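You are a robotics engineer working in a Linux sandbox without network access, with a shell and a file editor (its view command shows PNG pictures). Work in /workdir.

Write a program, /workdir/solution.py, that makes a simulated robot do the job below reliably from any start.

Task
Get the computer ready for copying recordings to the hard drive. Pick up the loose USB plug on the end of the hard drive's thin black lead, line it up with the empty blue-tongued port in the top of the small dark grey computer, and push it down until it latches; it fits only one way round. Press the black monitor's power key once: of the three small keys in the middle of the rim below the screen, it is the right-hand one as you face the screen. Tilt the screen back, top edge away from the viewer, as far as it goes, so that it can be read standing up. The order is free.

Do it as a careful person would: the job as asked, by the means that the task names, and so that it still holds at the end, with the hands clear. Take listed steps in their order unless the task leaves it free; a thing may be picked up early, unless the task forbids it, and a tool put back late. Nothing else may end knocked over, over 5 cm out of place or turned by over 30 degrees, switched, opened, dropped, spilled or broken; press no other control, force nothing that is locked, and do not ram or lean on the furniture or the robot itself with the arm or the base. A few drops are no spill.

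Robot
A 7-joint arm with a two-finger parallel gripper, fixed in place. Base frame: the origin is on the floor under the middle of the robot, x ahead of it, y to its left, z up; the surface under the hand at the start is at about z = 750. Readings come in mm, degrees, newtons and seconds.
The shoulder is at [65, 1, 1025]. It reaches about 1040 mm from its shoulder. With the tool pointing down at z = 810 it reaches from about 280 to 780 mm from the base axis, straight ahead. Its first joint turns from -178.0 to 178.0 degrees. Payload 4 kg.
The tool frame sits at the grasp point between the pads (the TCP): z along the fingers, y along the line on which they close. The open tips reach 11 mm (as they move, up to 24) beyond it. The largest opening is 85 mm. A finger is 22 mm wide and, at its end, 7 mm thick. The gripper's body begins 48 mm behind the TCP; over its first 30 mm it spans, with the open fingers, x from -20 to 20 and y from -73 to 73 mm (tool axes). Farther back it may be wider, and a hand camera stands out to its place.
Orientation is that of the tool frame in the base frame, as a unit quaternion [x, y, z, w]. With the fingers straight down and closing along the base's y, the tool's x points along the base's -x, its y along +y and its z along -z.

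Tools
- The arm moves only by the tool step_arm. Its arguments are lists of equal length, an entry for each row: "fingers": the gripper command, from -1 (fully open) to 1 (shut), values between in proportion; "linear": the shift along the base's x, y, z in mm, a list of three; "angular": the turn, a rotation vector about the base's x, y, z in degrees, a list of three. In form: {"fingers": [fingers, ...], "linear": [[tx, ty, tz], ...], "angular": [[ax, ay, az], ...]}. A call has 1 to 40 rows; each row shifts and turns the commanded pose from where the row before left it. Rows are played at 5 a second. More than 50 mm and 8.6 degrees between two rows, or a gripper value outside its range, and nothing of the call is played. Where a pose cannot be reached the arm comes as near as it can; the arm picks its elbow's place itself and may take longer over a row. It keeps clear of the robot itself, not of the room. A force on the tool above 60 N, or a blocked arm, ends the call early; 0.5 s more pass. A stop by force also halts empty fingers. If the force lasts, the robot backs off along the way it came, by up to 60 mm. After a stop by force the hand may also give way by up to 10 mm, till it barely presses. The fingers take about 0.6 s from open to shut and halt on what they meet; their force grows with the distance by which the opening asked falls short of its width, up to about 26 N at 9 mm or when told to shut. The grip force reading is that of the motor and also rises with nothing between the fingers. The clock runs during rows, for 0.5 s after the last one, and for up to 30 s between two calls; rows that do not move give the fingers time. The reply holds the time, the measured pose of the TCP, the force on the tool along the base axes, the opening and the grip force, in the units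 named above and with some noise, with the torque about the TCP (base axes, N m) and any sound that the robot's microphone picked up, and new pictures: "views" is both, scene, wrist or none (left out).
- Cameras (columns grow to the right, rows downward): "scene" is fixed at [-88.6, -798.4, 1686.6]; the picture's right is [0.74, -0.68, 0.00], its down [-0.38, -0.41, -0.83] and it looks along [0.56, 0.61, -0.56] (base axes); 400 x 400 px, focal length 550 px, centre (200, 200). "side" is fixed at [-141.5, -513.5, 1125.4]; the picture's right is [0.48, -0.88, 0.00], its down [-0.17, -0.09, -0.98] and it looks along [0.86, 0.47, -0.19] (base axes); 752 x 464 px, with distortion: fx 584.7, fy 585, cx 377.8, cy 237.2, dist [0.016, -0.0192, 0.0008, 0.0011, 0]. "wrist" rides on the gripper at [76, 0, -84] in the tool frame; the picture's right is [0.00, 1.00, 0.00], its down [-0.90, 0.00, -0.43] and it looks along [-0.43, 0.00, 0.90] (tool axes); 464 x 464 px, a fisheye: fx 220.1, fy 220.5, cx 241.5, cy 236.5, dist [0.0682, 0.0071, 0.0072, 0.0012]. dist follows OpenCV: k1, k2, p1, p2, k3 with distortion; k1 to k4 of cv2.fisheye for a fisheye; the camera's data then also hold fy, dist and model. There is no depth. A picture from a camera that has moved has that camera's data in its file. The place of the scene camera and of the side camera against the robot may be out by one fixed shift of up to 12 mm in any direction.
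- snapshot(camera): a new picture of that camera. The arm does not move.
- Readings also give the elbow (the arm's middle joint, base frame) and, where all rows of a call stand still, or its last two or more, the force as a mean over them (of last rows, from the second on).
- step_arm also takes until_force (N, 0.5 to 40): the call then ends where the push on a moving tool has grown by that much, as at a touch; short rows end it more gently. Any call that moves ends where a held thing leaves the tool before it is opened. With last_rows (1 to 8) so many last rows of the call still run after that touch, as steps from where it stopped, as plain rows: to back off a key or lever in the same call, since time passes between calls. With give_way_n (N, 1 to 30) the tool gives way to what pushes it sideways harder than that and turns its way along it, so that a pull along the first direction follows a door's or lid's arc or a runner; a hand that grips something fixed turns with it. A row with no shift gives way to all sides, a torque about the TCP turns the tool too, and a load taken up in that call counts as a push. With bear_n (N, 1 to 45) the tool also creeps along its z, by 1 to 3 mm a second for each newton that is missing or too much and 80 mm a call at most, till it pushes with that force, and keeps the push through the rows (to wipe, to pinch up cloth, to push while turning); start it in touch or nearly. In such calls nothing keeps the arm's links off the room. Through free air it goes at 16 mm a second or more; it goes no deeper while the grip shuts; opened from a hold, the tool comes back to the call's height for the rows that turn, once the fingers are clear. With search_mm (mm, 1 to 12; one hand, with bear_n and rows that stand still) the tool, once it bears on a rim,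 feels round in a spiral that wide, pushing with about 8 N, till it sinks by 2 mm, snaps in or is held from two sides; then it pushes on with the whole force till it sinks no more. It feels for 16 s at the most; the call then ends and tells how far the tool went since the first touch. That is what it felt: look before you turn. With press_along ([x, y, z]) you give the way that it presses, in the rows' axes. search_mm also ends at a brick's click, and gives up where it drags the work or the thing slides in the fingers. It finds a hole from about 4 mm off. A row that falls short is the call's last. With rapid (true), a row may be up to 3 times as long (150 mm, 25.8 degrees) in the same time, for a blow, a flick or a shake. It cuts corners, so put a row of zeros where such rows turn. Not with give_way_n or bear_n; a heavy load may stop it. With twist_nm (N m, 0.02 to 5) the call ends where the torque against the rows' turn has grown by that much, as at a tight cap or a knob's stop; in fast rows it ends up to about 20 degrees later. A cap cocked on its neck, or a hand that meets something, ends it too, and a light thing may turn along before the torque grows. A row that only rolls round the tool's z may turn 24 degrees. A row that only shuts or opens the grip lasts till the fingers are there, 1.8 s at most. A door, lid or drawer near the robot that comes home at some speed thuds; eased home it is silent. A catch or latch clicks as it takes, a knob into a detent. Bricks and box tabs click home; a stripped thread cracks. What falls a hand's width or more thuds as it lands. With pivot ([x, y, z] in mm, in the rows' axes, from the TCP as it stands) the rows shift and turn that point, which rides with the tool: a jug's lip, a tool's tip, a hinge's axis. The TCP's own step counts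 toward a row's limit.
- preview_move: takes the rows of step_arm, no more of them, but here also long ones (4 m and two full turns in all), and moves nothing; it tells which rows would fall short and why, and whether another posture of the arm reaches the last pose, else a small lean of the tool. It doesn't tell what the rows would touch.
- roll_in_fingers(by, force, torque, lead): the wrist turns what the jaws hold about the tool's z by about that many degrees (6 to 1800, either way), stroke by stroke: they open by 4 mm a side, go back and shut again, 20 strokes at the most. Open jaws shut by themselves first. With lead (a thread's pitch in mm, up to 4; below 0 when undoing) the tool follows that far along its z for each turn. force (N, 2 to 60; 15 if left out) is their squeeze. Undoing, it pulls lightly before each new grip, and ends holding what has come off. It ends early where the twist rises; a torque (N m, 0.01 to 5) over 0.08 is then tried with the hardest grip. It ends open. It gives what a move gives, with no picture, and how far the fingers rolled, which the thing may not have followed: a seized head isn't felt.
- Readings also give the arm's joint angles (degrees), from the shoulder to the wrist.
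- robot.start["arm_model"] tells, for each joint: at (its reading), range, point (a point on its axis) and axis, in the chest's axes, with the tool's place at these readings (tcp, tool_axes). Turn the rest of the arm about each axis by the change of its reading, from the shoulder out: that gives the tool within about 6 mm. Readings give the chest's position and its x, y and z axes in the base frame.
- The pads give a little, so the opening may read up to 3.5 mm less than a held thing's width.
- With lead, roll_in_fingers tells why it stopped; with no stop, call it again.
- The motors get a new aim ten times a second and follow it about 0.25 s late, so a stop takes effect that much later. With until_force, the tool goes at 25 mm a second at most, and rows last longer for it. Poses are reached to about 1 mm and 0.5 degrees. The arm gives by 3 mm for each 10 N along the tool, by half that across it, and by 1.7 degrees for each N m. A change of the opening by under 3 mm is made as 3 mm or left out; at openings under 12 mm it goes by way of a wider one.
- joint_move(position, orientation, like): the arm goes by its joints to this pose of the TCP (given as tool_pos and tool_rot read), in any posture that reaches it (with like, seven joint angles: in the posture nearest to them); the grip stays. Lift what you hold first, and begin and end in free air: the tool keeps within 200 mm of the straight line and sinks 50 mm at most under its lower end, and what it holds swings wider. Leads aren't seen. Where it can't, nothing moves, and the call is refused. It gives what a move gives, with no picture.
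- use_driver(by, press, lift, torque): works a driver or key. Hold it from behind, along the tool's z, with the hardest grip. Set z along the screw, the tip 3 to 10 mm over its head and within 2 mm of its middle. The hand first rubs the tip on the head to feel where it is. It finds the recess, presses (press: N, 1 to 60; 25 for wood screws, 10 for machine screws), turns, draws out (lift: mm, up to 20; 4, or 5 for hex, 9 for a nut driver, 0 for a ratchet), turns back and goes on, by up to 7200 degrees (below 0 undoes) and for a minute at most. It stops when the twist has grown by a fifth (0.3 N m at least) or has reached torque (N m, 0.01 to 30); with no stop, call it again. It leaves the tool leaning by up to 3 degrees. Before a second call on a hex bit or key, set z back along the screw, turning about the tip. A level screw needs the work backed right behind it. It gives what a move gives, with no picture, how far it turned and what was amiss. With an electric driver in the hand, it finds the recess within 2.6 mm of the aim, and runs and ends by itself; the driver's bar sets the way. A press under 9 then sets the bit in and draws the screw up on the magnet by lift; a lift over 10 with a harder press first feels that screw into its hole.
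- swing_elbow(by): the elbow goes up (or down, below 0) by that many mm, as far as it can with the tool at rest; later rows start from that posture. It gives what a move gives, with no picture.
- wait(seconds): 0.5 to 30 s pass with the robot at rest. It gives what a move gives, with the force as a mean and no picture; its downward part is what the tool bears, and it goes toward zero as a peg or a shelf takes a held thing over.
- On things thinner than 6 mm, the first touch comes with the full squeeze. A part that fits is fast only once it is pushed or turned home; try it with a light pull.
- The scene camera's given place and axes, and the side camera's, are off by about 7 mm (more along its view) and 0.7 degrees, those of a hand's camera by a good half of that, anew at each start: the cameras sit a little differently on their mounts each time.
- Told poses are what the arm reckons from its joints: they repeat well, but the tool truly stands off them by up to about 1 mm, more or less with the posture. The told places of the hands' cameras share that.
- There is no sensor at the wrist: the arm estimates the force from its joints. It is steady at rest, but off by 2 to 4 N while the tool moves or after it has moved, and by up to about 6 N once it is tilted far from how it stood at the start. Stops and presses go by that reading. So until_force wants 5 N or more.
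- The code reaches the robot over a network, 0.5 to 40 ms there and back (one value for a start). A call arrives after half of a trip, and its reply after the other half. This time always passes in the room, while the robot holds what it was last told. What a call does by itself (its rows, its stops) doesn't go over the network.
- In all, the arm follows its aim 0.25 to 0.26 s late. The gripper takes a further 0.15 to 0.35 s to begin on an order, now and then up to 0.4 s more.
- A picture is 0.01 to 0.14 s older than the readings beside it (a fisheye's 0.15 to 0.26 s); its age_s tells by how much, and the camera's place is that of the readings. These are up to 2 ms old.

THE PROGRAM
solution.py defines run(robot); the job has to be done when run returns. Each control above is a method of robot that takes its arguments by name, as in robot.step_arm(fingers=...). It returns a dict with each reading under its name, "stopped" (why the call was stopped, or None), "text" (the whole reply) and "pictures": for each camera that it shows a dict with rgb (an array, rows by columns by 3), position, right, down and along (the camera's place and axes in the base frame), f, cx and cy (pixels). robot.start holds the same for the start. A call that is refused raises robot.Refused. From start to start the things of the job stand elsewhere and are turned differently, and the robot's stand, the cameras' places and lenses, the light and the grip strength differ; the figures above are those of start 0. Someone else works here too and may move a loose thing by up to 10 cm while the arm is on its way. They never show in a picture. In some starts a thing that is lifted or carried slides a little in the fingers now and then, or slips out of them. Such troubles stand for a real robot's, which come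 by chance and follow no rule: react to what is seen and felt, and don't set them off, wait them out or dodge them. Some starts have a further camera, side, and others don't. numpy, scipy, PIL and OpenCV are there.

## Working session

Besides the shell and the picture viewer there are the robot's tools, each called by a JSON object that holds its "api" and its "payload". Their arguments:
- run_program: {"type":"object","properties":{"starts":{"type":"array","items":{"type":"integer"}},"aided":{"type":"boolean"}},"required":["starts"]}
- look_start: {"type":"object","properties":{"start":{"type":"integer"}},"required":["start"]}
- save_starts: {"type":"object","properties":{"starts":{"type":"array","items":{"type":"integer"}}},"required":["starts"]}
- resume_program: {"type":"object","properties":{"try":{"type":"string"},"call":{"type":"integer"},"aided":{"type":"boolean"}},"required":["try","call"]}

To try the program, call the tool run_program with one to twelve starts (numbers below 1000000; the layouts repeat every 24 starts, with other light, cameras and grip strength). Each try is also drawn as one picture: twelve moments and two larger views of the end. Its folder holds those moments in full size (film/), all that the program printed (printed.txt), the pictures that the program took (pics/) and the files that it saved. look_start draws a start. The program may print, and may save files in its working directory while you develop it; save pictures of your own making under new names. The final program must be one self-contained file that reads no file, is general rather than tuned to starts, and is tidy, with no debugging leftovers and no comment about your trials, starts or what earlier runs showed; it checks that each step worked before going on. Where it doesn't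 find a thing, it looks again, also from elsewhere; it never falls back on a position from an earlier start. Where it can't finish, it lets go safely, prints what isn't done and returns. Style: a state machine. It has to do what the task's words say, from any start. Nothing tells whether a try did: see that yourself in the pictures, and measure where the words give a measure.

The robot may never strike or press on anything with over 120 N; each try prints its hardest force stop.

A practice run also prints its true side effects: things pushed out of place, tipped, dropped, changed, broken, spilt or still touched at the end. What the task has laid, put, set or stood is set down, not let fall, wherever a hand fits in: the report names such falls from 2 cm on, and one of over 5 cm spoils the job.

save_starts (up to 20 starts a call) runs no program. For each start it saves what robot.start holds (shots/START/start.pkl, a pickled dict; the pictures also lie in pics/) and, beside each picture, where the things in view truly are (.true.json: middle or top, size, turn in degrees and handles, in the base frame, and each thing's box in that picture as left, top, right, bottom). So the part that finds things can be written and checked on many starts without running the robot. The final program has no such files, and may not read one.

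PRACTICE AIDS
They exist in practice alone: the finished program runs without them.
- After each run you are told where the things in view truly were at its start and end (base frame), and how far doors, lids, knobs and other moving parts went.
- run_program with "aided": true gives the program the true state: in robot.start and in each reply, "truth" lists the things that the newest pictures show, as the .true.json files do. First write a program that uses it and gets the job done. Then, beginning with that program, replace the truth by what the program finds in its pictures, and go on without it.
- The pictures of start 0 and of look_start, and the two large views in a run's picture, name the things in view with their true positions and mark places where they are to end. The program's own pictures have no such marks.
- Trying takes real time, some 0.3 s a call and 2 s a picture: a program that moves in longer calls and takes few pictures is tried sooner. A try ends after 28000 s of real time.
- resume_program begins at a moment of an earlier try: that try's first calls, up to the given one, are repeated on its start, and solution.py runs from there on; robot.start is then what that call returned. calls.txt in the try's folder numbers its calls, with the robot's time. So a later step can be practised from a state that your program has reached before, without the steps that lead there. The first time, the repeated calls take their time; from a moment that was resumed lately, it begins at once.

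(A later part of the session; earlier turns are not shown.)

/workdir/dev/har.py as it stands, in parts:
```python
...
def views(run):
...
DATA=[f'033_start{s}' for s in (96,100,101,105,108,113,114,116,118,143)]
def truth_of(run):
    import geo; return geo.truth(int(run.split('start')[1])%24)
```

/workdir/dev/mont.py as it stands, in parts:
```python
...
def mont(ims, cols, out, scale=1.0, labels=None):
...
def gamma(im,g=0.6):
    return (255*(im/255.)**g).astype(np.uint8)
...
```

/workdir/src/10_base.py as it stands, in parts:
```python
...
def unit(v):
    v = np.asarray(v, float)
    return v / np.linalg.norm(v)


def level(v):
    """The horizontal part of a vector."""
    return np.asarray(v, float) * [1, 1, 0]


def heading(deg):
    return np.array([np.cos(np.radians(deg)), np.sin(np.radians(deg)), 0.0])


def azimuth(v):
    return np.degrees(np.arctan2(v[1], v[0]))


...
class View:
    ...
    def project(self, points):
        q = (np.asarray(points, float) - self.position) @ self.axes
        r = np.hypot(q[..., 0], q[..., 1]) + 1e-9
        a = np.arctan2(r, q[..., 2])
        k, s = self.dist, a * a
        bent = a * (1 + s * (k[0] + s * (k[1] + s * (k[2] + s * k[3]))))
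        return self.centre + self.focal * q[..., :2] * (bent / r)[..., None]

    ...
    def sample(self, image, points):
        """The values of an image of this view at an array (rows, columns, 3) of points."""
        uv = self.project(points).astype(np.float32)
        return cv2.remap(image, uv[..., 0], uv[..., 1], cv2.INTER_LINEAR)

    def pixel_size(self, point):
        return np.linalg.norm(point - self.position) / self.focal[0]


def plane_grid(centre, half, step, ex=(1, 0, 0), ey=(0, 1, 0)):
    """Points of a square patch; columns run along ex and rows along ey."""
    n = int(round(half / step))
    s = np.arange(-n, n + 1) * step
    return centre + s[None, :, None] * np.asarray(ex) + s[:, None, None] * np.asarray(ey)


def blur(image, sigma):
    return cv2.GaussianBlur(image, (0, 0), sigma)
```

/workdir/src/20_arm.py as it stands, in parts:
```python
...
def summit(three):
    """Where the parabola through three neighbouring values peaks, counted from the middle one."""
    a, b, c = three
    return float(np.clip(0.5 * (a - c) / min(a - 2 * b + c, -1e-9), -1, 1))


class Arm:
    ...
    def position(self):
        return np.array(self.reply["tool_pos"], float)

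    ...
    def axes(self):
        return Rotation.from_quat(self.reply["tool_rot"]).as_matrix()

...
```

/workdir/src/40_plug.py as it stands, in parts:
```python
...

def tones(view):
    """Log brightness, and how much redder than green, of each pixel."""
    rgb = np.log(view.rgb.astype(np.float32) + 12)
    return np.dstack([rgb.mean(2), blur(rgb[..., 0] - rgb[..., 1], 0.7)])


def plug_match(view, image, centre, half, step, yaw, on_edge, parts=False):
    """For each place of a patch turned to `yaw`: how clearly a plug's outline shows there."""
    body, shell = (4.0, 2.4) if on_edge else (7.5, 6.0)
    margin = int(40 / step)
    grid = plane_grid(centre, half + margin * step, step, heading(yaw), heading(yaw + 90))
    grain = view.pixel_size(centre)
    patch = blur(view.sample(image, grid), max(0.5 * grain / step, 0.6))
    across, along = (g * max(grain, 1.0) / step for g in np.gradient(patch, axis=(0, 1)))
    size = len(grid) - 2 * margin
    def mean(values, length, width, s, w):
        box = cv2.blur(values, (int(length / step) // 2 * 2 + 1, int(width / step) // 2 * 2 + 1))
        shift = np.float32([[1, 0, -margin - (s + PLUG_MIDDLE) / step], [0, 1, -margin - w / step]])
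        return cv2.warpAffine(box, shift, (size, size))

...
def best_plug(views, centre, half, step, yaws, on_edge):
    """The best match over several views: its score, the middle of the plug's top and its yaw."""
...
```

View /workdir/view/a.png

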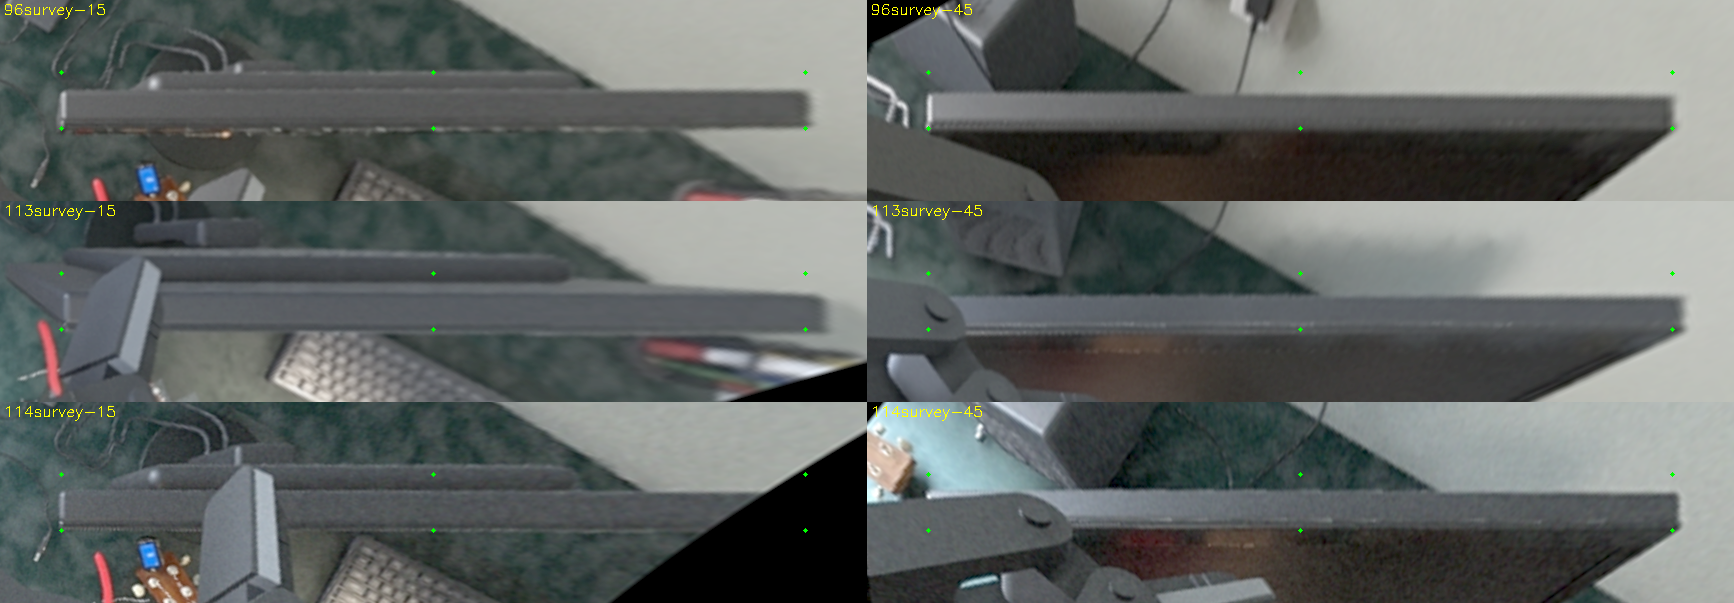

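View /workdir/view/b.png

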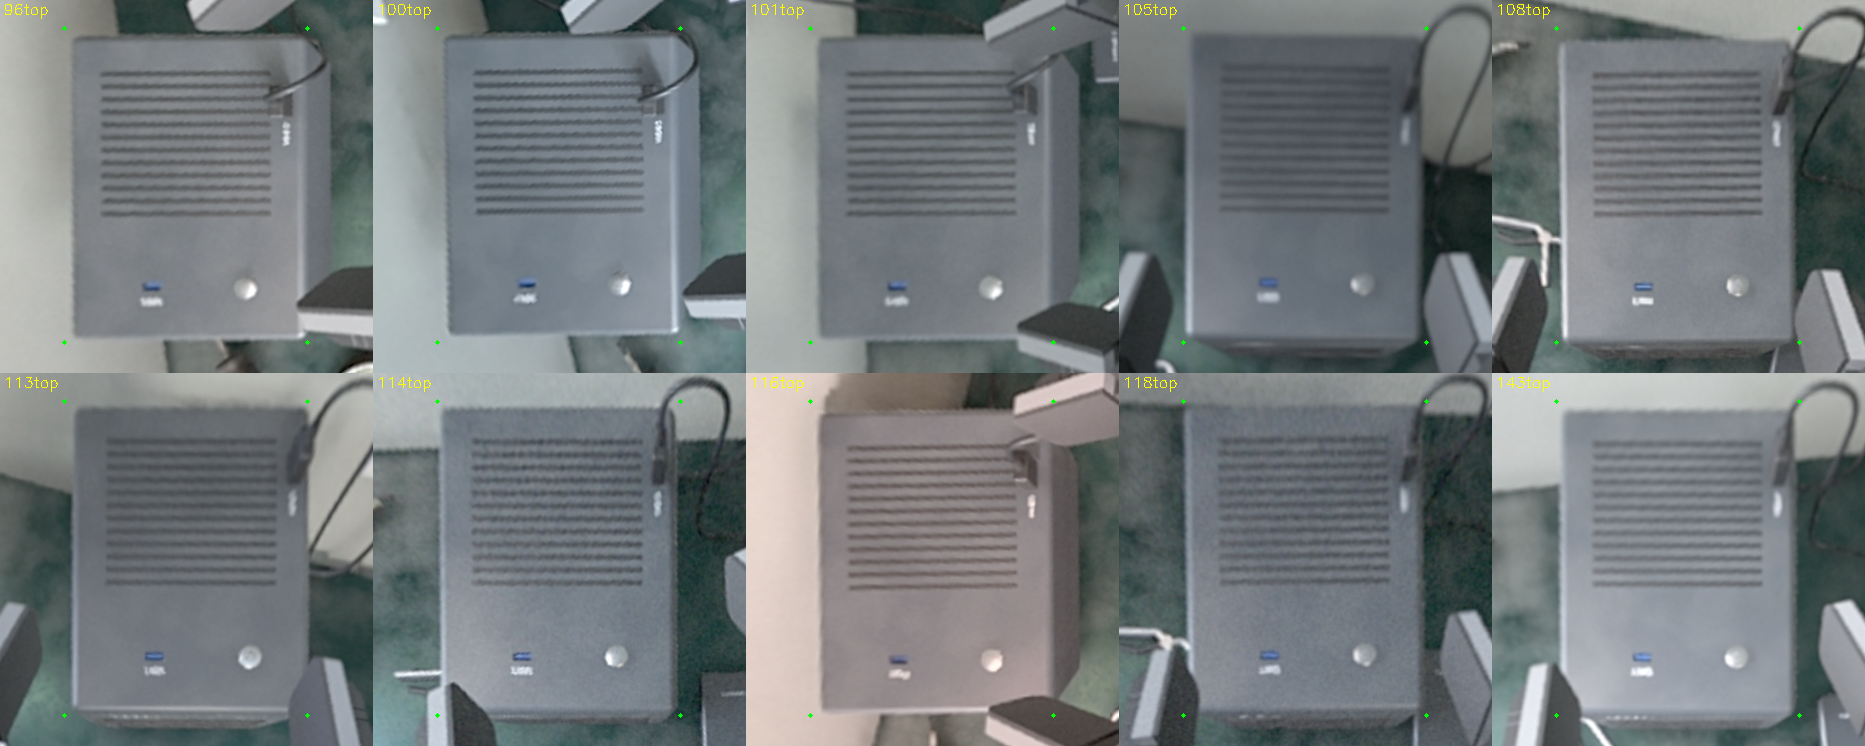

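```bash
cd /workdir && cat > src/30_tops.py <<'E'


# ---------------------------------------------------------------- finding the monitor and the computer

MONITOR_TOP, MONITOR_SIZE = DESK + 365, (21.0, 446.0)
COMPUTER_TOP, COMPUTER_SIZE = DESK + 130, (161.0, 210.0)


def tones(view):
    """Log brightness, and how much redder than green, of each pixel."""
    rgb = np.log(view.rgb.astype(np.float32) + 12)
    return np.dstack([rgb.mean(2), blur(rgb[..., 0] - rgb[..., 1], 0.7)])


def edge_field(views, grid):
    """Edges that the views agree on in a level patch, as (cos, sin) of twice their normal's angle."""
    total, seen = 0, 0.7
    for view in views:
        patch = blur(view.sample(blur(tones(view), 0.8), grid), 0.7) * [1, 2]
        clear = view.sample(view.clear(), grid)
        down, across = np.gradient(patch, axis=(0, 1))
        doubled = ((across + 1j * down) ** 2).sum(2)
        total, seen = total + clear * doubled / (np.abs(doubled) + 0.03 ** 2), seen + clear
    return np.dstack([(total / seen).real, (total / seen).imag]).astype(np.float32)


def spun(image, yaw):
    """A square patch resampled so that its columns run along `yaw`."""
    middle = (len(image) - 1) / 2
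    return cv2.warpAffine(image, cv2.getRotationMatrix2D((middle, middle), float(yaw), 1), image.shape[:2])


def shifted(image, right, down):
    """At each pixel, the value that lies so far from it."""
    return cv2.warpAffine(image, np.float32([[1, 0, -right], [0, 1, -down]]), image.shape[::-1])


def find_top(views, centre, reach, size, yaws, step=3.0):
    """The clearest level rectangle of a size within `reach` of `centre`: its score, middle and yaw."""
    half = reach + np.hypot(*size) / 2
    field = edge_field(views, plane_grid(centre, half, step))
    (depth, width), best = np.array(size) / step, (-np.inf, centre, 0.0)
    for yaw in yaws:
        facing = spun(field, yaw) @ heading(2 * yaw)[:2].astype(np.float32)
        thirds = cv2.blur(facing, (1, int(width / 6) * 2 + 1))
        ends = cv2.blur(-facing, (int(depth / 2) * 2 - 1, 1))
        sides = [shifted(thirds, s * depth / 2, k * width / 3) for s in (-1, 1) for k in (-1, 0, 1)]
        sides += [shifted(ends, 0, s * width / 2) for s in (-1, 1)]
        score = np.mean(np.log(np.maximum(sides, 0) + 0.15), 0)
        grid = plane_grid(centre, half, step, heading(yaw), heading(yaw + 90))
        score[np.linalg.norm(grid - centre, axis=2) > reach] = -np.inf
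        if score.max() > best[0]:
            best = score.max(), grid.reshape(-1, 3)[score.argmax()], yaw
    return np.exp(best[0]) - 0.15, best[1], best[2]
E
python - <<'E'
import re
s=open('/workdir/src/40_plug.py').read()
i=s.index('def tones'); j=s.index('def plug_match')
open('/workdir/src/40_plug.py','w').write(s[:i]+s[j:])
E
cat > dev/t10.py <<'E'
import sys,time; sys.path.insert(0,'/workdir/dev')
from har import *; from core import *
for run in DATA:
    T=truth_of(run); ms=T['monitor screen']; na=azimuth(np.cross(UP,ms['axis'])); n=heading(na); r=heading(na-90); mc=level(ms['centre'])-6.5*n
    cc=T['small computer']; c=level(cc['centre'])
    vs=[v for v in views(run) if v.tag.startswith('survey')]
    mid=level(np.mean([v.tcp for v in vs],0))*1.3; t=time.time()
    s,p,y=find_top(vs,mid+MONITOR_TOP*UP,600,MONITOR_SIZE,np.arange(0,180,1.5),3.5)
    s2,p2,y2=find_top(vs,mid+COMPUTER_TOP*UP,600,COMPUTER_SIZE,np.arange(0,180,3),3.5)
    print(run,'MON %.2f n %.1f r %.1f y %.1f'%(s,(level(p)-mc)@n,(level(p)-mc)@r,(y-na+90)%180-90),' PC %.2f'%s2,(level(p2)-c).round()[:2],round((y2-cc['yaw']+90)%180-90,1),round(time.time()-t,1))
E
python dev/t10.py
```

```text
033_start96 MON 0.46 n 3.0 r -0.6 y -0.7  PC 0.59 [-5.  3.] -1.0 3.5
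033_start100 MON 0.49 n -0.1 r 3.5 y -0.7  PC 0.57 [-9. -1.] -1.0 3.3
033_start101 MON 0.53 n 1.2 r 4.4 y -0.7  PC 0.65 [-8.  2.] -1.0 3.5
033_start105 MON 0.42 n 1.5 r -3.2 y -0.7  PC 0.60 [-7.  2.] -2.0 3.3
033_start108 MON 0.48 n -0.2 r 1.5 y -0.5  PC 0.59 [-5.  6.] 0.0 3.4
033_start113 MON 0.41 n -0.4 r 1.2 y -0.7  PC 0.49 [-1. -4.] -1.0 3.3
033_start114 MON 0.46 n 2.2 r -0.4 y -0.7  PC 0.60 [-1.  1.] -1.0 3.3
033_start116 MON 0.53 n 0.0 r -3.3 y -0.7  PC 0.68 [-8. -2.] 0.0 3.5
033_start118 MON 0.50 n 5.1 r 5.6 y -0.7  PC 0.57 [-2. -0.] 1.0 3.4
033_start143 MON 0.48 n 2.0 r 0.6 y -0.5  PC 0.61 [-4.  7.] 0.0 3.4
```

```bash
cd /workdir && cat > dev/t8.py <<'E'
import sys; sys.path.insert(0,'/workdir/dev')
from har import *; from core import *; from mont import *
ims=[];lab=[]
def orth(v,g): return gamma(cv2.remap(v.rgb,*v.project(g).astype(np.float32).transpose(2,0,1),cv2.INTER_CUBIC)[...,::-1],.7)
for run in DATA:
    cc=truth_of(run)['small computer']; c=np.array(cc['centre']); ex=heading(cc['yaw']); ey=heading(cc['yaw']+90); port=c+65*UP-25*ex-69.5*ey
    for v in views(run):
        if v.tag in ('port',):
            g=plane_grid(port,18,.1,ex,-ey)
            ims.append(orth(v,g)); lab.append(run[9:]+' %.2f'%v.pixel_size(port))
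            for x in (-6.25,6.25):
                for z in (-2.5,2.5): cv2.circle(ims[-1],(int((18+x)/.1),int((18+z)/.1)),2,(0,255,0),-1)
    vs=[v for v in views(run) if v.tag.startswith('survey')]
    mid=level(np.mean([v.tcp for v in vs],0))*1.3
    print(run,'false MON %.2f'%find_top(vs[:2],mid+MONITOR_TOP*UP+250*heading(azimuth(mid)+90),450,MONITOR_SIZE,np.arange(0,180,1.5),3.5)[0],'false PC %.2f'%find_top(vs,mid+COMPUTER_TOP*UP+500*heading(azimuth(mid)-100),400,COMPUTER_SIZE,np.arange(0,180,3),3.5)[0])
mont(ims,5,'view/a.png',1,lab)
E
python dev/t8.py
```

```text
033_start96 false MON 0.25 false PC 0.31
033_start100 false MON 0.25 false PC 0.28
033_start101 false MON 0.27 false PC 0.28
033_start105 false MON 0.28 false PC 0.29
033_start108 false MON 0.27 false PC 0.27
033_start113 false MON 0.25 false PC 0.27
033_start114 false MON 0.29 false PC 0.30
033_start116 false MON 0.26 false PC 0.32
033_start118 false MON 0.25 false PC 0.26
033_start143 false MON 0.27 false PC 0.31
```

View /workdir/view/a.png

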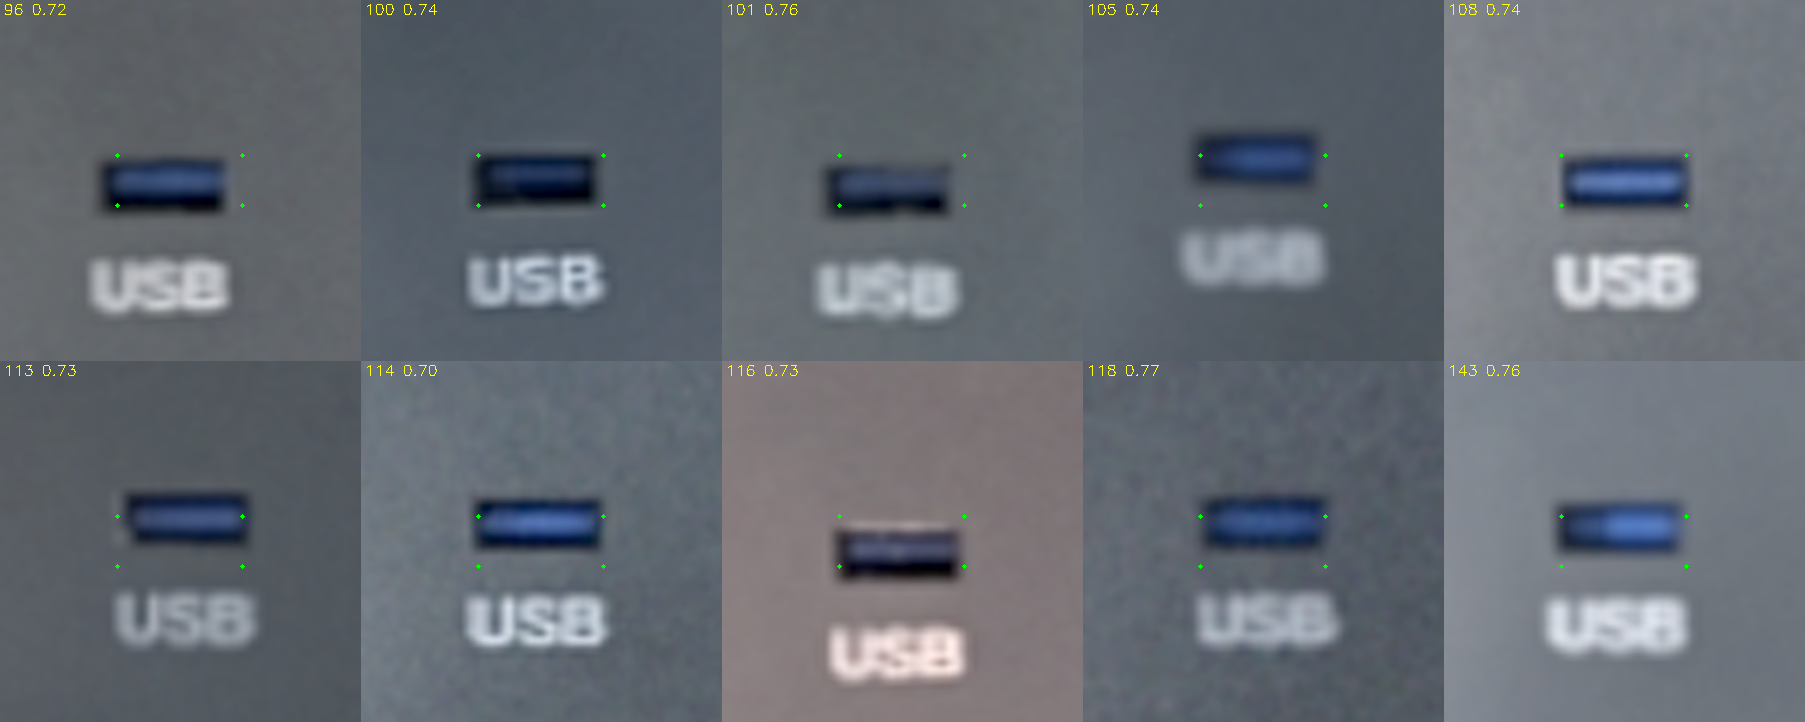

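```bash
cd /workdir && cat >> src/30_tops.py <<'E'


def draw_marks(marks, step):
    """A patch of bright and dark bars, each given by its middle, size and tone; and its own middle."""
    marks = np.array(marks, float)
    low, high = (marks[:, :2] - marks[:, 2:4] / 2).min(0) - 4, (marks[:, :2] + marks[:, 2:4] / 2).max(0) + 4
    middle = (low + high) / 2
    xs, ys = (m + step * np.arange(-n, n + 1) for m, n in zip(middle, ((high - low) / 2 / step).astype(int)))
    patch = sum(tone * np.outer(np.clip((height / 2 - np.abs(ys - y)) / step + 0.5, 0, 1),
                                np.clip((width / 2 - np.abs(xs - x)) / step + 0.5, 0, 1))
                for x, y, width, height, tone in marks)
    return patch.astype(np.float32), middle


def find_marks(view, marks, origin, ex, ey, reach, step):
    """Where a pattern of marks lies in a plane: the match (up to 1) and the pattern's origin."""
    pattern, middle = draw_marks(marks, step)
    rows, columns = np.array(pattern.shape) // 2 + int(reach / step)
    grid = (origin + (middle[0] + step * np.arange(-columns, columns + 1))[None, :, None] * ex
            + (middle[1] + step * np.arange(-rows, rows + 1))[:, None, None] * ey)
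    red = view.sample(np.log(view.rgb[..., 0].astype(np.float32) + 12), grid)
    softness, broad = max(0.6 * view.pixel_size(origin) / step, 0.6), 8 / step
    patch = np.tanh((blur(red, 0.6) - blur(red, broad)) / 0.5)
    match = cv2.matchTemplate(patch, blur(pattern, softness) - blur(pattern, broad), cv2.TM_CCOEFF_NORMED)
    row, col = np.add(np.unravel_index(match[1:-1, 1:-1].argmax(), np.subtract(match.shape, 2)), 1)
    across = col + summit(match[row, col - 1:col + 2]) - int(reach / step)
    down = row + summit(match[row - 1:row + 2, col]) - int(reach / step)
    return match[row, col], origin + step * (across * ex + down * ey)


# Marks on the computer's top, from the port: x along the port, y toward the vents.
PORT_MARKS = [(0, 0, 12.6, 5.1, -1), (0.3, -10.1, 13.6, 5.2, 0.7)]
TOP_MARKS = PORT_MARKS + [(65.5, -1, 13, 13, 0.5)] + [(24, 50.5 + 9 * k, 118, 3, -0.6) for k in range(12)]
PORT_FROM_MIDDLE = np.array([-24.0, -70.0, 0.0])


def find_port(view, port, yaws, reach, marks=TOP_MARKS, step=1.0):
    """The best match of the marks near `port`: its score, the port's middle and the computer's yaw."""
    return max((find_marks(view, marks, port, heading(yaw), heading(yaw + 90), reach, step) + (yaw,)
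                for yaw in yaws), key=lambda found: found[0])
E
cat > dev/t11.py <<'E'
import sys,time; sys.path.insert(0,'/workdir/dev')
from har import *; from core import *; from mont import *
acc=0
for run in DATA:
    cc=truth_of(run)['small computer']; c=np.array(cc['centre']); Y=cc['yaw']; ex=heading(Y); ey=heading(Y+90); port=c+65*UP-24*ex-70*ey
    V={v.tag:v for v in views(run)}; t=time.time()
    s,p,y=find_port(V['top'],port,Y+np.arange(-4,4.1,.5),25)
    f=find_port(V['top'],c+65*UP+24*ex+70*ey,Y+180+np.arange(-4,4.1,2),25)[0]
    s2,p2,_=find_port(V['port'],port,[y],10,PORT_MARKS,.25)
    s3,p3,_=find_port(V['top'],port,[y],10,PORT_MARKS,.25)
    loc=lambda p:np.round([(p-port)@ex,(p-port)@ey],1)
    print(run,Y,'top %.2f (flip %.2f)'%(s,f),loc(p),y-Y,'| port in top %.2f'%s3,loc(p3),'| close %.2f'%s2,loc(p2),round(time.time()-t,1))
    v=V['top']; g=plane_grid(p3+24*heading(y)+70*heading(y+90),120,.25,heading(y),-heading(y+90)); im=v.sample(np.log(v.rgb[...,0].astype(np.float32)+12),g); acc=acc+im-blur(im,40)
acc/=10
cv2.imwrite('view/a.png',np.clip(128+acc*300,0,255).astype(np.uint8))
col=acc[:,400:560].mean(1); ys=120-np.arange(len(col))*.25+70
print([round(ys[i],2) for i in range(5,len(col)-5) if col[i]==col[i-5:i+6].min() and col[i]<-.04], col.min())
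E
python dev/t11.py
```

```text
033_start96 172.0 top 0.90 (flip 0.45) [-0.4 -0.1] 0.0 | port in top 0.92 [-0.6 -1. ] | close 0.96 [-3.1 -0.1] 0.2
033_start100 166.0 top 0.86 (flip 0.42) [0.9 1.1] 1.0 | port in top 0.92 [0.5 1.2] | close 0.97 [-1.8  0.6] 0.1
033_start101 178.0 top 0.89 (flip 0.45) [-0.6 -0.1] 0.5 | port in top 0.89 [-1.4 -0.8] | close 0.96 [-2.8 -0.6] 0.1
033_start105 -82.0 top 0.82 (flip 0.43) [-1.9  3.3] -0.5 | port in top 0.86 [-2.1  2.5] | close 0.96 [-2.   2.8] 0.1
033_start108 -123.0 top 0.83 (flip 0.47) [-0.1 -0.7] 1.0 | port in top 0.90 [-1.  -0.3] | close 0.95 [-1.   0.4] 0.1
033_start113 -74.0 top 0.87 (flip 0.47) [2.6 3.1] 0.0 | port in top 0.90 [1.3 2.1] | close 0.95 [-0.4  2.8] 0.1
033_start114 -92.0 top 0.90 (flip 0.45) [-2.1  2.9] 0.0 | port in top 0.91 [-2.6  2. ] | close 0.95 [-1.5  2.4] 0.1
033_start116 -165.0 top 0.85 (flip 0.45) [ 0.6 -0.7] 1.0 | port in top 0.92 [ 0.4 -0.6] | close 0.97 [-1.7 -1. ] 0.1
033_start118 -88.0 top 0.86 (flip 0.45) [-0.6  3.8] 0.5 | port in top 0.88 [-1.1  2.7] | close 0.96 [-1.   2.5] 0.1
033_start143 -141.0 top 0.89 (flip 0.48) [-1.3  1.8] 0.0 | port in top 0.90 [-1.7  1.3] | close 0.96 [-1.8  2. ] 0.1
[np.float64(178.75), np.float64(149.5), np.float64(140.5), np.float64(131.75), np.float64(122.75), np.float64(113.75), np.float64(105.0), np.float64(96.0), np.float64(87.25), np.float64(78.25), np.float64(69.5), np.float64(60.5), np.float64(51.5), np.float64(-1.25), np.float64(-40.0), np.float64(-46.25)] -0.2321301
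```

View /workdir/view/a.png

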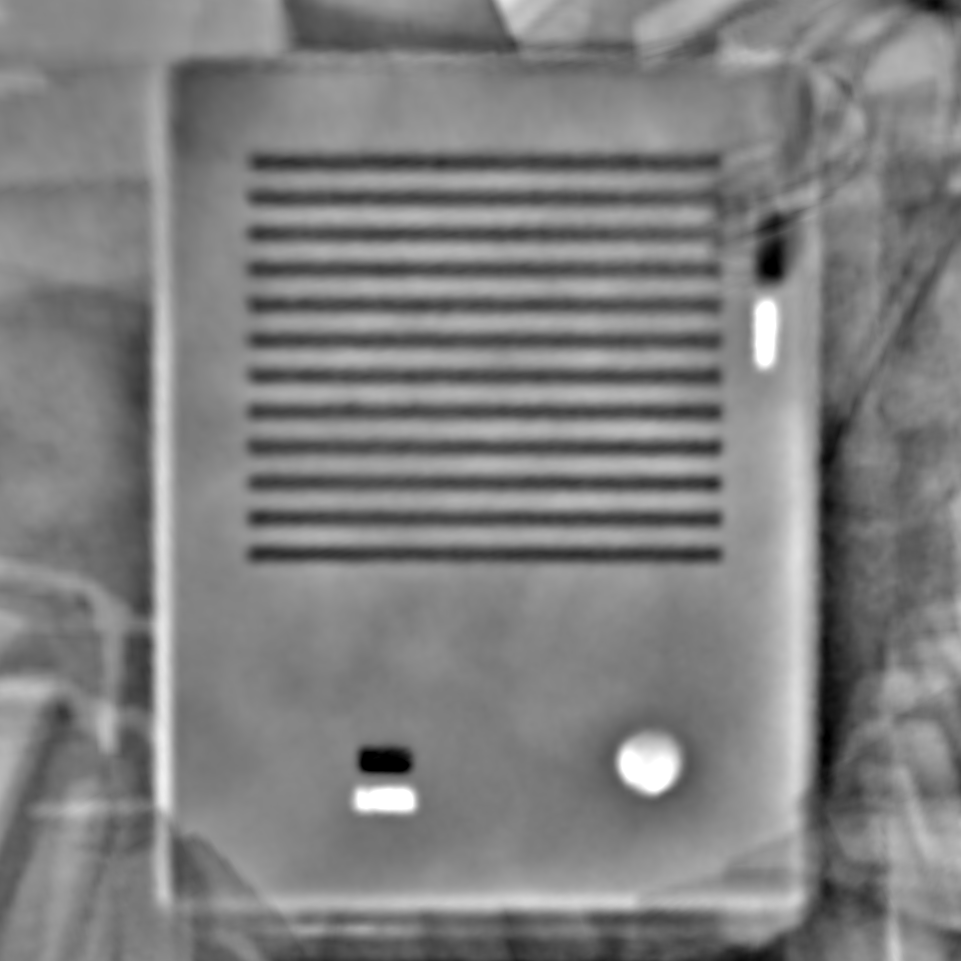

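```bash
cd /workdir && python - <<'E'
s=open('/workdir/src/30_tops.py').read()
s=s.replace("[(65.5, -1, 13, 13, 0.5)] + [(24, 50.5 + 9 * k, 118, 3, -0.6) for k in range(12)]","[(66.3, -0.5, 13, 13, 0.5)] + [(25.3, 51.5 + 8.9 * k, 118, 3, -0.6) for k in range(12)]")
s=s.replace("np.array([-24.0, -70.0, 0.0])","np.array([-25.3, -70.0, 0.0])")
s+='''

# Marks on the monitor's rim, from the power key: the three keys, and the standby lamp over that one.
KEY_HEIGHT = DESK + 70
KEY_MARKS = [(-21 * k, 0.5, 19.5, 4, 0.45) for k in range(3)]
LAMP_MARK = (-1.5, 6.5, 5, 5, 1)


def find_key(view, key, yaw, reach):
    """The power key near `key`: the match, its place, and whether the lamp over it is lit."""
    right = heading(yaw - 90)
    score, seen = max((find_marks(view, marks, key, right, UP, reach, 0.5)
                       for marks in (KEY_MARKS, KEY_MARKS + [LAMP_MARK])), key=lambda found: found[0])
    lamp = view.sample(view.rgb, plane_grid(seen + LAMP_MARK[0] * right + LAMP_MARK[1] * UP, 4, 1, right, UP))
    sight = seen - view.position
    return score, seen + sight * (KEY_HEIGHT - seen[2]) / sight[2], lamp[..., 0].max()
'''
open('/workdir/src/30_tops.py','w').write(s)
E
cat > dev/t12.py <<'E'
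import sys,time; sys.path.insert(0,'/workdir/dev')
from har import *; from core import *; from mont import *
ims=[]
for run in DATA+['029_start0']:
    T=truth_of(run); ms=T['monitor screen']; na=azimuth(np.cross(UP,ms['axis'])); n=heading(na); r=heading(na-90); mc=level(ms['centre'])
    key=mc-20*n+4.4*r+820*UP; out=[]
    for v in views(run):
        if v.tag in ('front','keys','far','mid','after','far2'):
            s,p,l=find_key(v,key+4*n-6*r,na,25); out+=[v.tag,'%.2f'%s,np.round([(p-key)@n,(p-key)@r],1),l]
            if v.tag in('keys','mid','after'):
                g=plane_grid(p-20*r,40,.2,r,-UP)[120:-130]; ims.append(gamma(v.sample(v.rgb,g)[...,::-1],.6)); cv2.rectangle(ims[-1],(250,70),(350,90),(0,255,0),1)
    vs=[v for v in views(run) if v.tag.startswith('survey')]
    if vs:
        top=mc-6.5*n+MONITOR_TOP*UP; s,p,y=find_top(vs,top+3*n,12,MONITOR_SIZE,na+np.arange(-2,2.1,.25),1.5); out+=['top %.2f'%s,np.round([(p-top)@n,(p-top)@r,y-na],1)]
    print(run[9:],*out)
mont(ims,4,'view/a.png',1)
E
python dev/t12.py
```

```text
96 front 0.67 [ 0.7 -0.2] 236 keys 0.75 [ 0.1 -1.7] 255 top 0.50 [ 1.5  3.  -0.2]
100 front 0.66 [-0.   0.1] 252 keys 0.72 [-1.9 -1.5] 255 top 0.48 [-1.5  3.   0. ]
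101 front 0.84 [19.3 19. ] 28 keys 0.81 [ 22.8 -24.6] 26 top 0.52 [ 1.5  3.  -0.5]
105 front 0.63 [-0.2  0.6] 178 keys 0.80 [23.5 18.9] 15 top 0.41 [ 1.5 -3.  -0.2]
108 front 0.88 [ 18.5 -28.8] 28 keys 0.83 [ 22.  -37.2] 28 top 0.53 [-0.   1.5 -0.2]
113 front 0.91 [ 20.6 -32.8] 30 keys 0.78 [22.6 19.6] 38 top 0.41 [-0.   4.5 -0.2]
114 front 0.81 [ 23.3 -35. ] 22 keys 0.79 [26.3 -9.7] 29 top 0.46 [ 3.   3.  -0.5]
116 front 0.80 [ 20.7 -31.2] 29 keys 0.73 [ 0.1 -1.4] 255 top 0.51 [ 1.5  3.  -0.5]
118 front 0.78 [ 22.5 -24.8] 18 keys 0.74 [24.3 19.1] 21 top 0.49 [ 1.5  4.5 -0.2]
143 front 0.76 [19.4 24.2] 22 keys 0.76 [ 20.5 -31.5] 22 top 0.52 [0.  3.  0.2]
0 far 0.68 [ 0.4 -0.2] 215 mid 0.69 [ 0.2 -0. ] 235 after 0.81 [0.3 0.1] 48 far2 0.77 [2.8 0.8] 30
```

View /workdir/view/a.png

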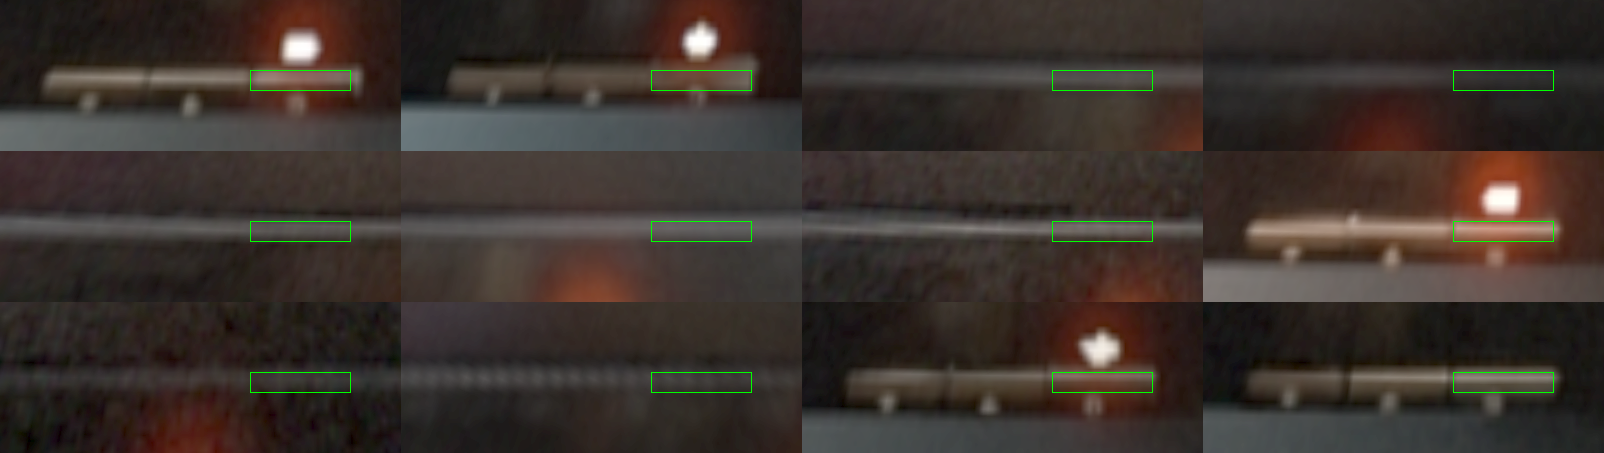

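```bash
cd /workdir && python - <<'E'
s=open('/workdir/src/30_tops.py').read()
s=s[:s.index("# Marks on the monitor's rim")]
s+='''KEY_HEIGHT, LAMP_HEIGHT = DESK + 70, DESK + 75


def find_lamp(view, near, yaw, reach):
    """The standby lamp over the power key: a white spot in a red halo. None where none is lit."""
    grid = plane_grid(level(near) + LAMP_HEIGHT * UP, reach, 0.5, heading(yaw - 90), UP)
    red, green, _ = cv2.split(view.sample(view.rgb.astype(np.float32), grid))
    bright = blur(red, 3)
    spot = bright - np.max([shifted(bright, *step) for step in ((14, 0), (-14, 0), (0, 12))], 0)
    halo = shifted(blur(red - green, 5) - blur(red - green, 25), 0, 8)
    score = np.minimum(spot / 4, 2 * halo)[15:-15, 15:-15]
    row, col = np.add(np.unravel_index(score.argmax(), score.shape), 15)
    if score.max() < LIT:
        return None
    around = np.s_[row - 8:row + 9, col - 8:col + 9]
    weight = np.maximum(bright[around] - 0.8 * bright[around].max(), 0)
    sight = np.average(grid[around], (0, 1), np.dstack([weight] * 3)) - view.position
    return view.position + sight * (LAMP_HEIGHT - view.position[2]) / sight[2],score.max()
LIT=-99
'''
open('/workdir/src/30_tops.py','w').write(s)
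E
cat > dev/t12.py <<'E'
import sys,time; sys.path.insert(0,'/workdir/dev')
from har import *; from core import *; from mont import *
ims=[]
for run in DATA+['029_start0']:
    T=truth_of(run); ms=T['monitor screen']; na=azimuth(np.cross(UP,ms['axis'])); n=heading(na); r=heading(na-90); mc=level(ms['centre'])
    key=mc-20*n+4.4*r+820*UP; out=[]
    for v in views(run):
        if v.tag in ('front','keys','far','mid','after','far2'):
            p,s=find_lamp(v,key+4*n-6*r,na,35); out+=[v.tag,'%.1f'%s,np.round([(p-key)@n,(p-key)@r],1),'off %.1f'%find_lamp(v,key-45*r,na,35)[1]]
    print(run[9:],*out)
E
python dev/t12.py
```

```text
96 front 11.4 [ 2.2 -2.4] off 1.7 keys 36.5 [ 1.4 -2. ] off 3.1
100 front 12.7 [ 1.2 -3.1] off 3.5 keys 33.7 [ 0.4 -2.3] off 4.4
101 front 11.1 [ 0.7 -2. ] off 2.8 keys 32.8 [ 0.3 -1.3] off 2.4
105 front 12.6 [ 2.1 -1.9] off 1.1 keys 30.5 [ 0.8 -0.9] off 2.4
108 front 10.8 [ 0.3 -1.7] off 4.4 keys 36.4 [ 0.7 -0.7] off 3.1
113 front 12.4 [2.  0.1] off 1.5 keys 34.8 [0.9 0.1] off 3.1
114 front 16.6 [ 4.1 -1.9] off 6.0 keys 37.4 [ 2.6 -1. ] off 2.2
116 front 20.4 [ 1.2 -2.3] off 4.5 keys 32.4 [ 1.3 -2. ] off 4.6
118 front 18.7 [ 4.7 -0. ] off 4.7 keys 33.3 [ 2.5 -0.1] off 2.9
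143 front 12.4 [ 2.8 -1.3] off 3.5 keys 31.3 [ 0.6 -0.7] off 4.1
0 far 17.5 [ 3.2 -1.5] off 2.7 mid 27.5 [ 1.6 -0.4] off 4.0 after 3.6 [ -3.9 -21.3] off 4.4 far2 3.5 [ -1.1 -30.9] off 3.4
```

```bash
cd /workdir && python - <<'E'
s=open('/workdir/src/30_tops.py').read()
s=s.replace("if score.max() < LIT:","if score.max() < 12:").replace(",score.max()\nLIT=-99\n","\n")
open('/workdir/src/30_tops.py','w').write(s)
E
cat > dev/t13.py <<'E'
import sys,time; sys.path.insert(0,'/workdir/dev')
from har import *; from core import *; from mont import *
for run in DATA:
    T=truth_of(run); pl=level(T['hard drive plug']['centre']); out=[]
    for v in views(run):
        if v.tag.startswith('scan'):
            t=time.time(); c=v.position+v.axes[:,2]*(765-v.position[2])/v.axes[2,2]+60*unit(level(v.tcp)); im=tones(v); cl=v.clear()
            tr=fa=-9; 
            for yaw in range(0,360,10):
                sc=plug_match(v,im,c,220,1.5,yaw,True); g=plane_grid(c,220,1.5,heading(yaw),heading(yaw+90))
                ok=cv2.erode(v.sample(cl,g),np.ones((15,31)))>.9; near=np.linalg.norm(level(g)-pl,axis=2)<25
                if (ok&near).any() and sc[ok&near].max()>tr: tr=sc[ok&near].max(); ty=yaw
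                if sc[ok&~near].max()>fa: fa=sc[ok&~near].max(); fp=g[ok&~near][sc[ok&~near].argmax()]
            out+=['|',v.tag[4:],'%.2f'%tr,ty if tr>-9 else '','f %.2f'%fa,fp[:2].round().astype(int)]
    print(run[9:],*out,round(time.time()-t,1))
E
python dev/t13.py
```

```text
96 | 430_-30 1.32 170 f 1.15 [ 460 -256] | 430_0 1.52 180 f 1.16 [ 407 -256] | 430_30 -9.00  f 0.83 [603 315] | 600_20 -9.00  f 1.63 [723 -24] 1.4
100 | 430_-30 1.15 180 f 1.19 [ 457 -257] | 430_0 1.41 180 f 0.97 [ 408 -255] | 430_30 -0.39 310 f 0.80 [555 324] | 600_20 -9.00  f 1.73 [723 -25] 1.5
101 | 430_-30 1.47 170 f 1.01 [ 458 -306] | 430_0 1.51 180 f 1.01 [ 403 -304] | 430_30 -9.00  f 0.78 [563 336] | 600_20 -9.00  f 1.57 [724 -70] 1.5
105 | 430_-30 1.13 170 f 1.06 [ 461 -258] | 430_0 1.36 180 f 1.20 [ 403 -255] | 430_30 0.13 220 f 0.88 [608 312] | 600_20 -9.00  f 1.52 [723 -26] 1.4
108 | 430_-30 1.29 130 f 1.13 [ 177 -539] | 430_0 1.37 140 f 1.13 [ 140 -501] | 430_30 -9.00  f 0.88 [ 666 -226] | 600_20 -9.00  f 0.92 [ 656 -198] 1.4
113 | 430_-30 1.53 170 f 1.05 [ 398 -272] | 430_0 1.64 180 f 1.01 [ 410 -261] | 430_30 0.22 130 f 0.73 [605 314] | 600_20 -9.00  f 1.53 [727 -28] 1.4
114 | 430_-30 0.95 160 f 1.27 [462 -62] | 430_0 1.53 180 f 1.02 [403 -59] | 430_30 0.58 170 f 0.53 [621 158] | 600_20 -0.50 270 f 1.10 [724 173] 1.4
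116 | 430_-30 1.53 170 f 1.02 [ 459 -257] | 430_0 1.54 180 f 1.15 [ 404 -255] | 430_30 -9.00  f 0.85 [601 313] | 600_20 -9.00  f 1.68 [722 -24] 1.2
118 | 430_-30 1.33 170 f 0.95 [ 301 -351] | 430_0 1.38 180 f 1.02 [ 406 -257] | 430_30 -9.00  f 0.68 [603 315] | 600_20 -9.00  f 1.01 [752 306] 1.2
143 | 430_-30 1.34 130 f 1.04 [  51 -469] | 430_0 1.39 140 f 0.88 [  68 -522] | 430_30 -9.00  f 0.93 [ 648 -277] | 600_20 -9.00  f 1.44 [ 494 -599] 1.2
```

```bash
cd /workdir && cat > dev/t14.py <<'E'
import sys,time; sys.path.insert(0,'/workdir/dev')
from har import *; from core import *; from mont import *
ims=[];lab=[]
def pat(v,p,y): 
    g=plane_grid(p,45,.3,heading(y),heading(y-90))[75:-75]; return gamma(cv2.remap(v.rgb,*v.project(g).astype(np.float32).transpose(2,0,1),cv2.INTER_CUBIC)[...,::-1],.6)
for run in DATA:
    T=truth_of(run); pl=level(T['hard drive plug']['centre'])
    for v in views(run):
        if v.tag in('scan430_-30','scan430_0'):
            s,p,y=best_plug([v],pl,15,1,np.arange(0,360,5),True); ims.append(pat(v,p,y)); lab.append('%s %.2f'%(run[9:],s))
V={v.tag:v for v in views(DATA[0])}
for t,c in ('scan430_-30',[460,-256,0]),('scan430_0',[407,-256,0]),('scan600_20',[723,-24,0]):
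    s,p,y=best_plug([V[t]],c,15,1,np.arange(0,360,5),True); ims.append(pat(V[t],p,y)); lab.append('F %.2f'%s)
for run in '022_start3','022_start10','027_start3':
    for v in views(run):
        if v.tag in('first','released','above'):
            s,p,y=best_plug([v],v.T['hard drive plug']['centre'],15,1,np.arange(0,360,5),True); ims.append(pat(v,p,y)); lab.append('%s %.2f y%d'%(v.tag,s,y))
mont(ims,6,'view/a.png',1,lab)
E
python dev/t14.py
```

```text
(no output)
```

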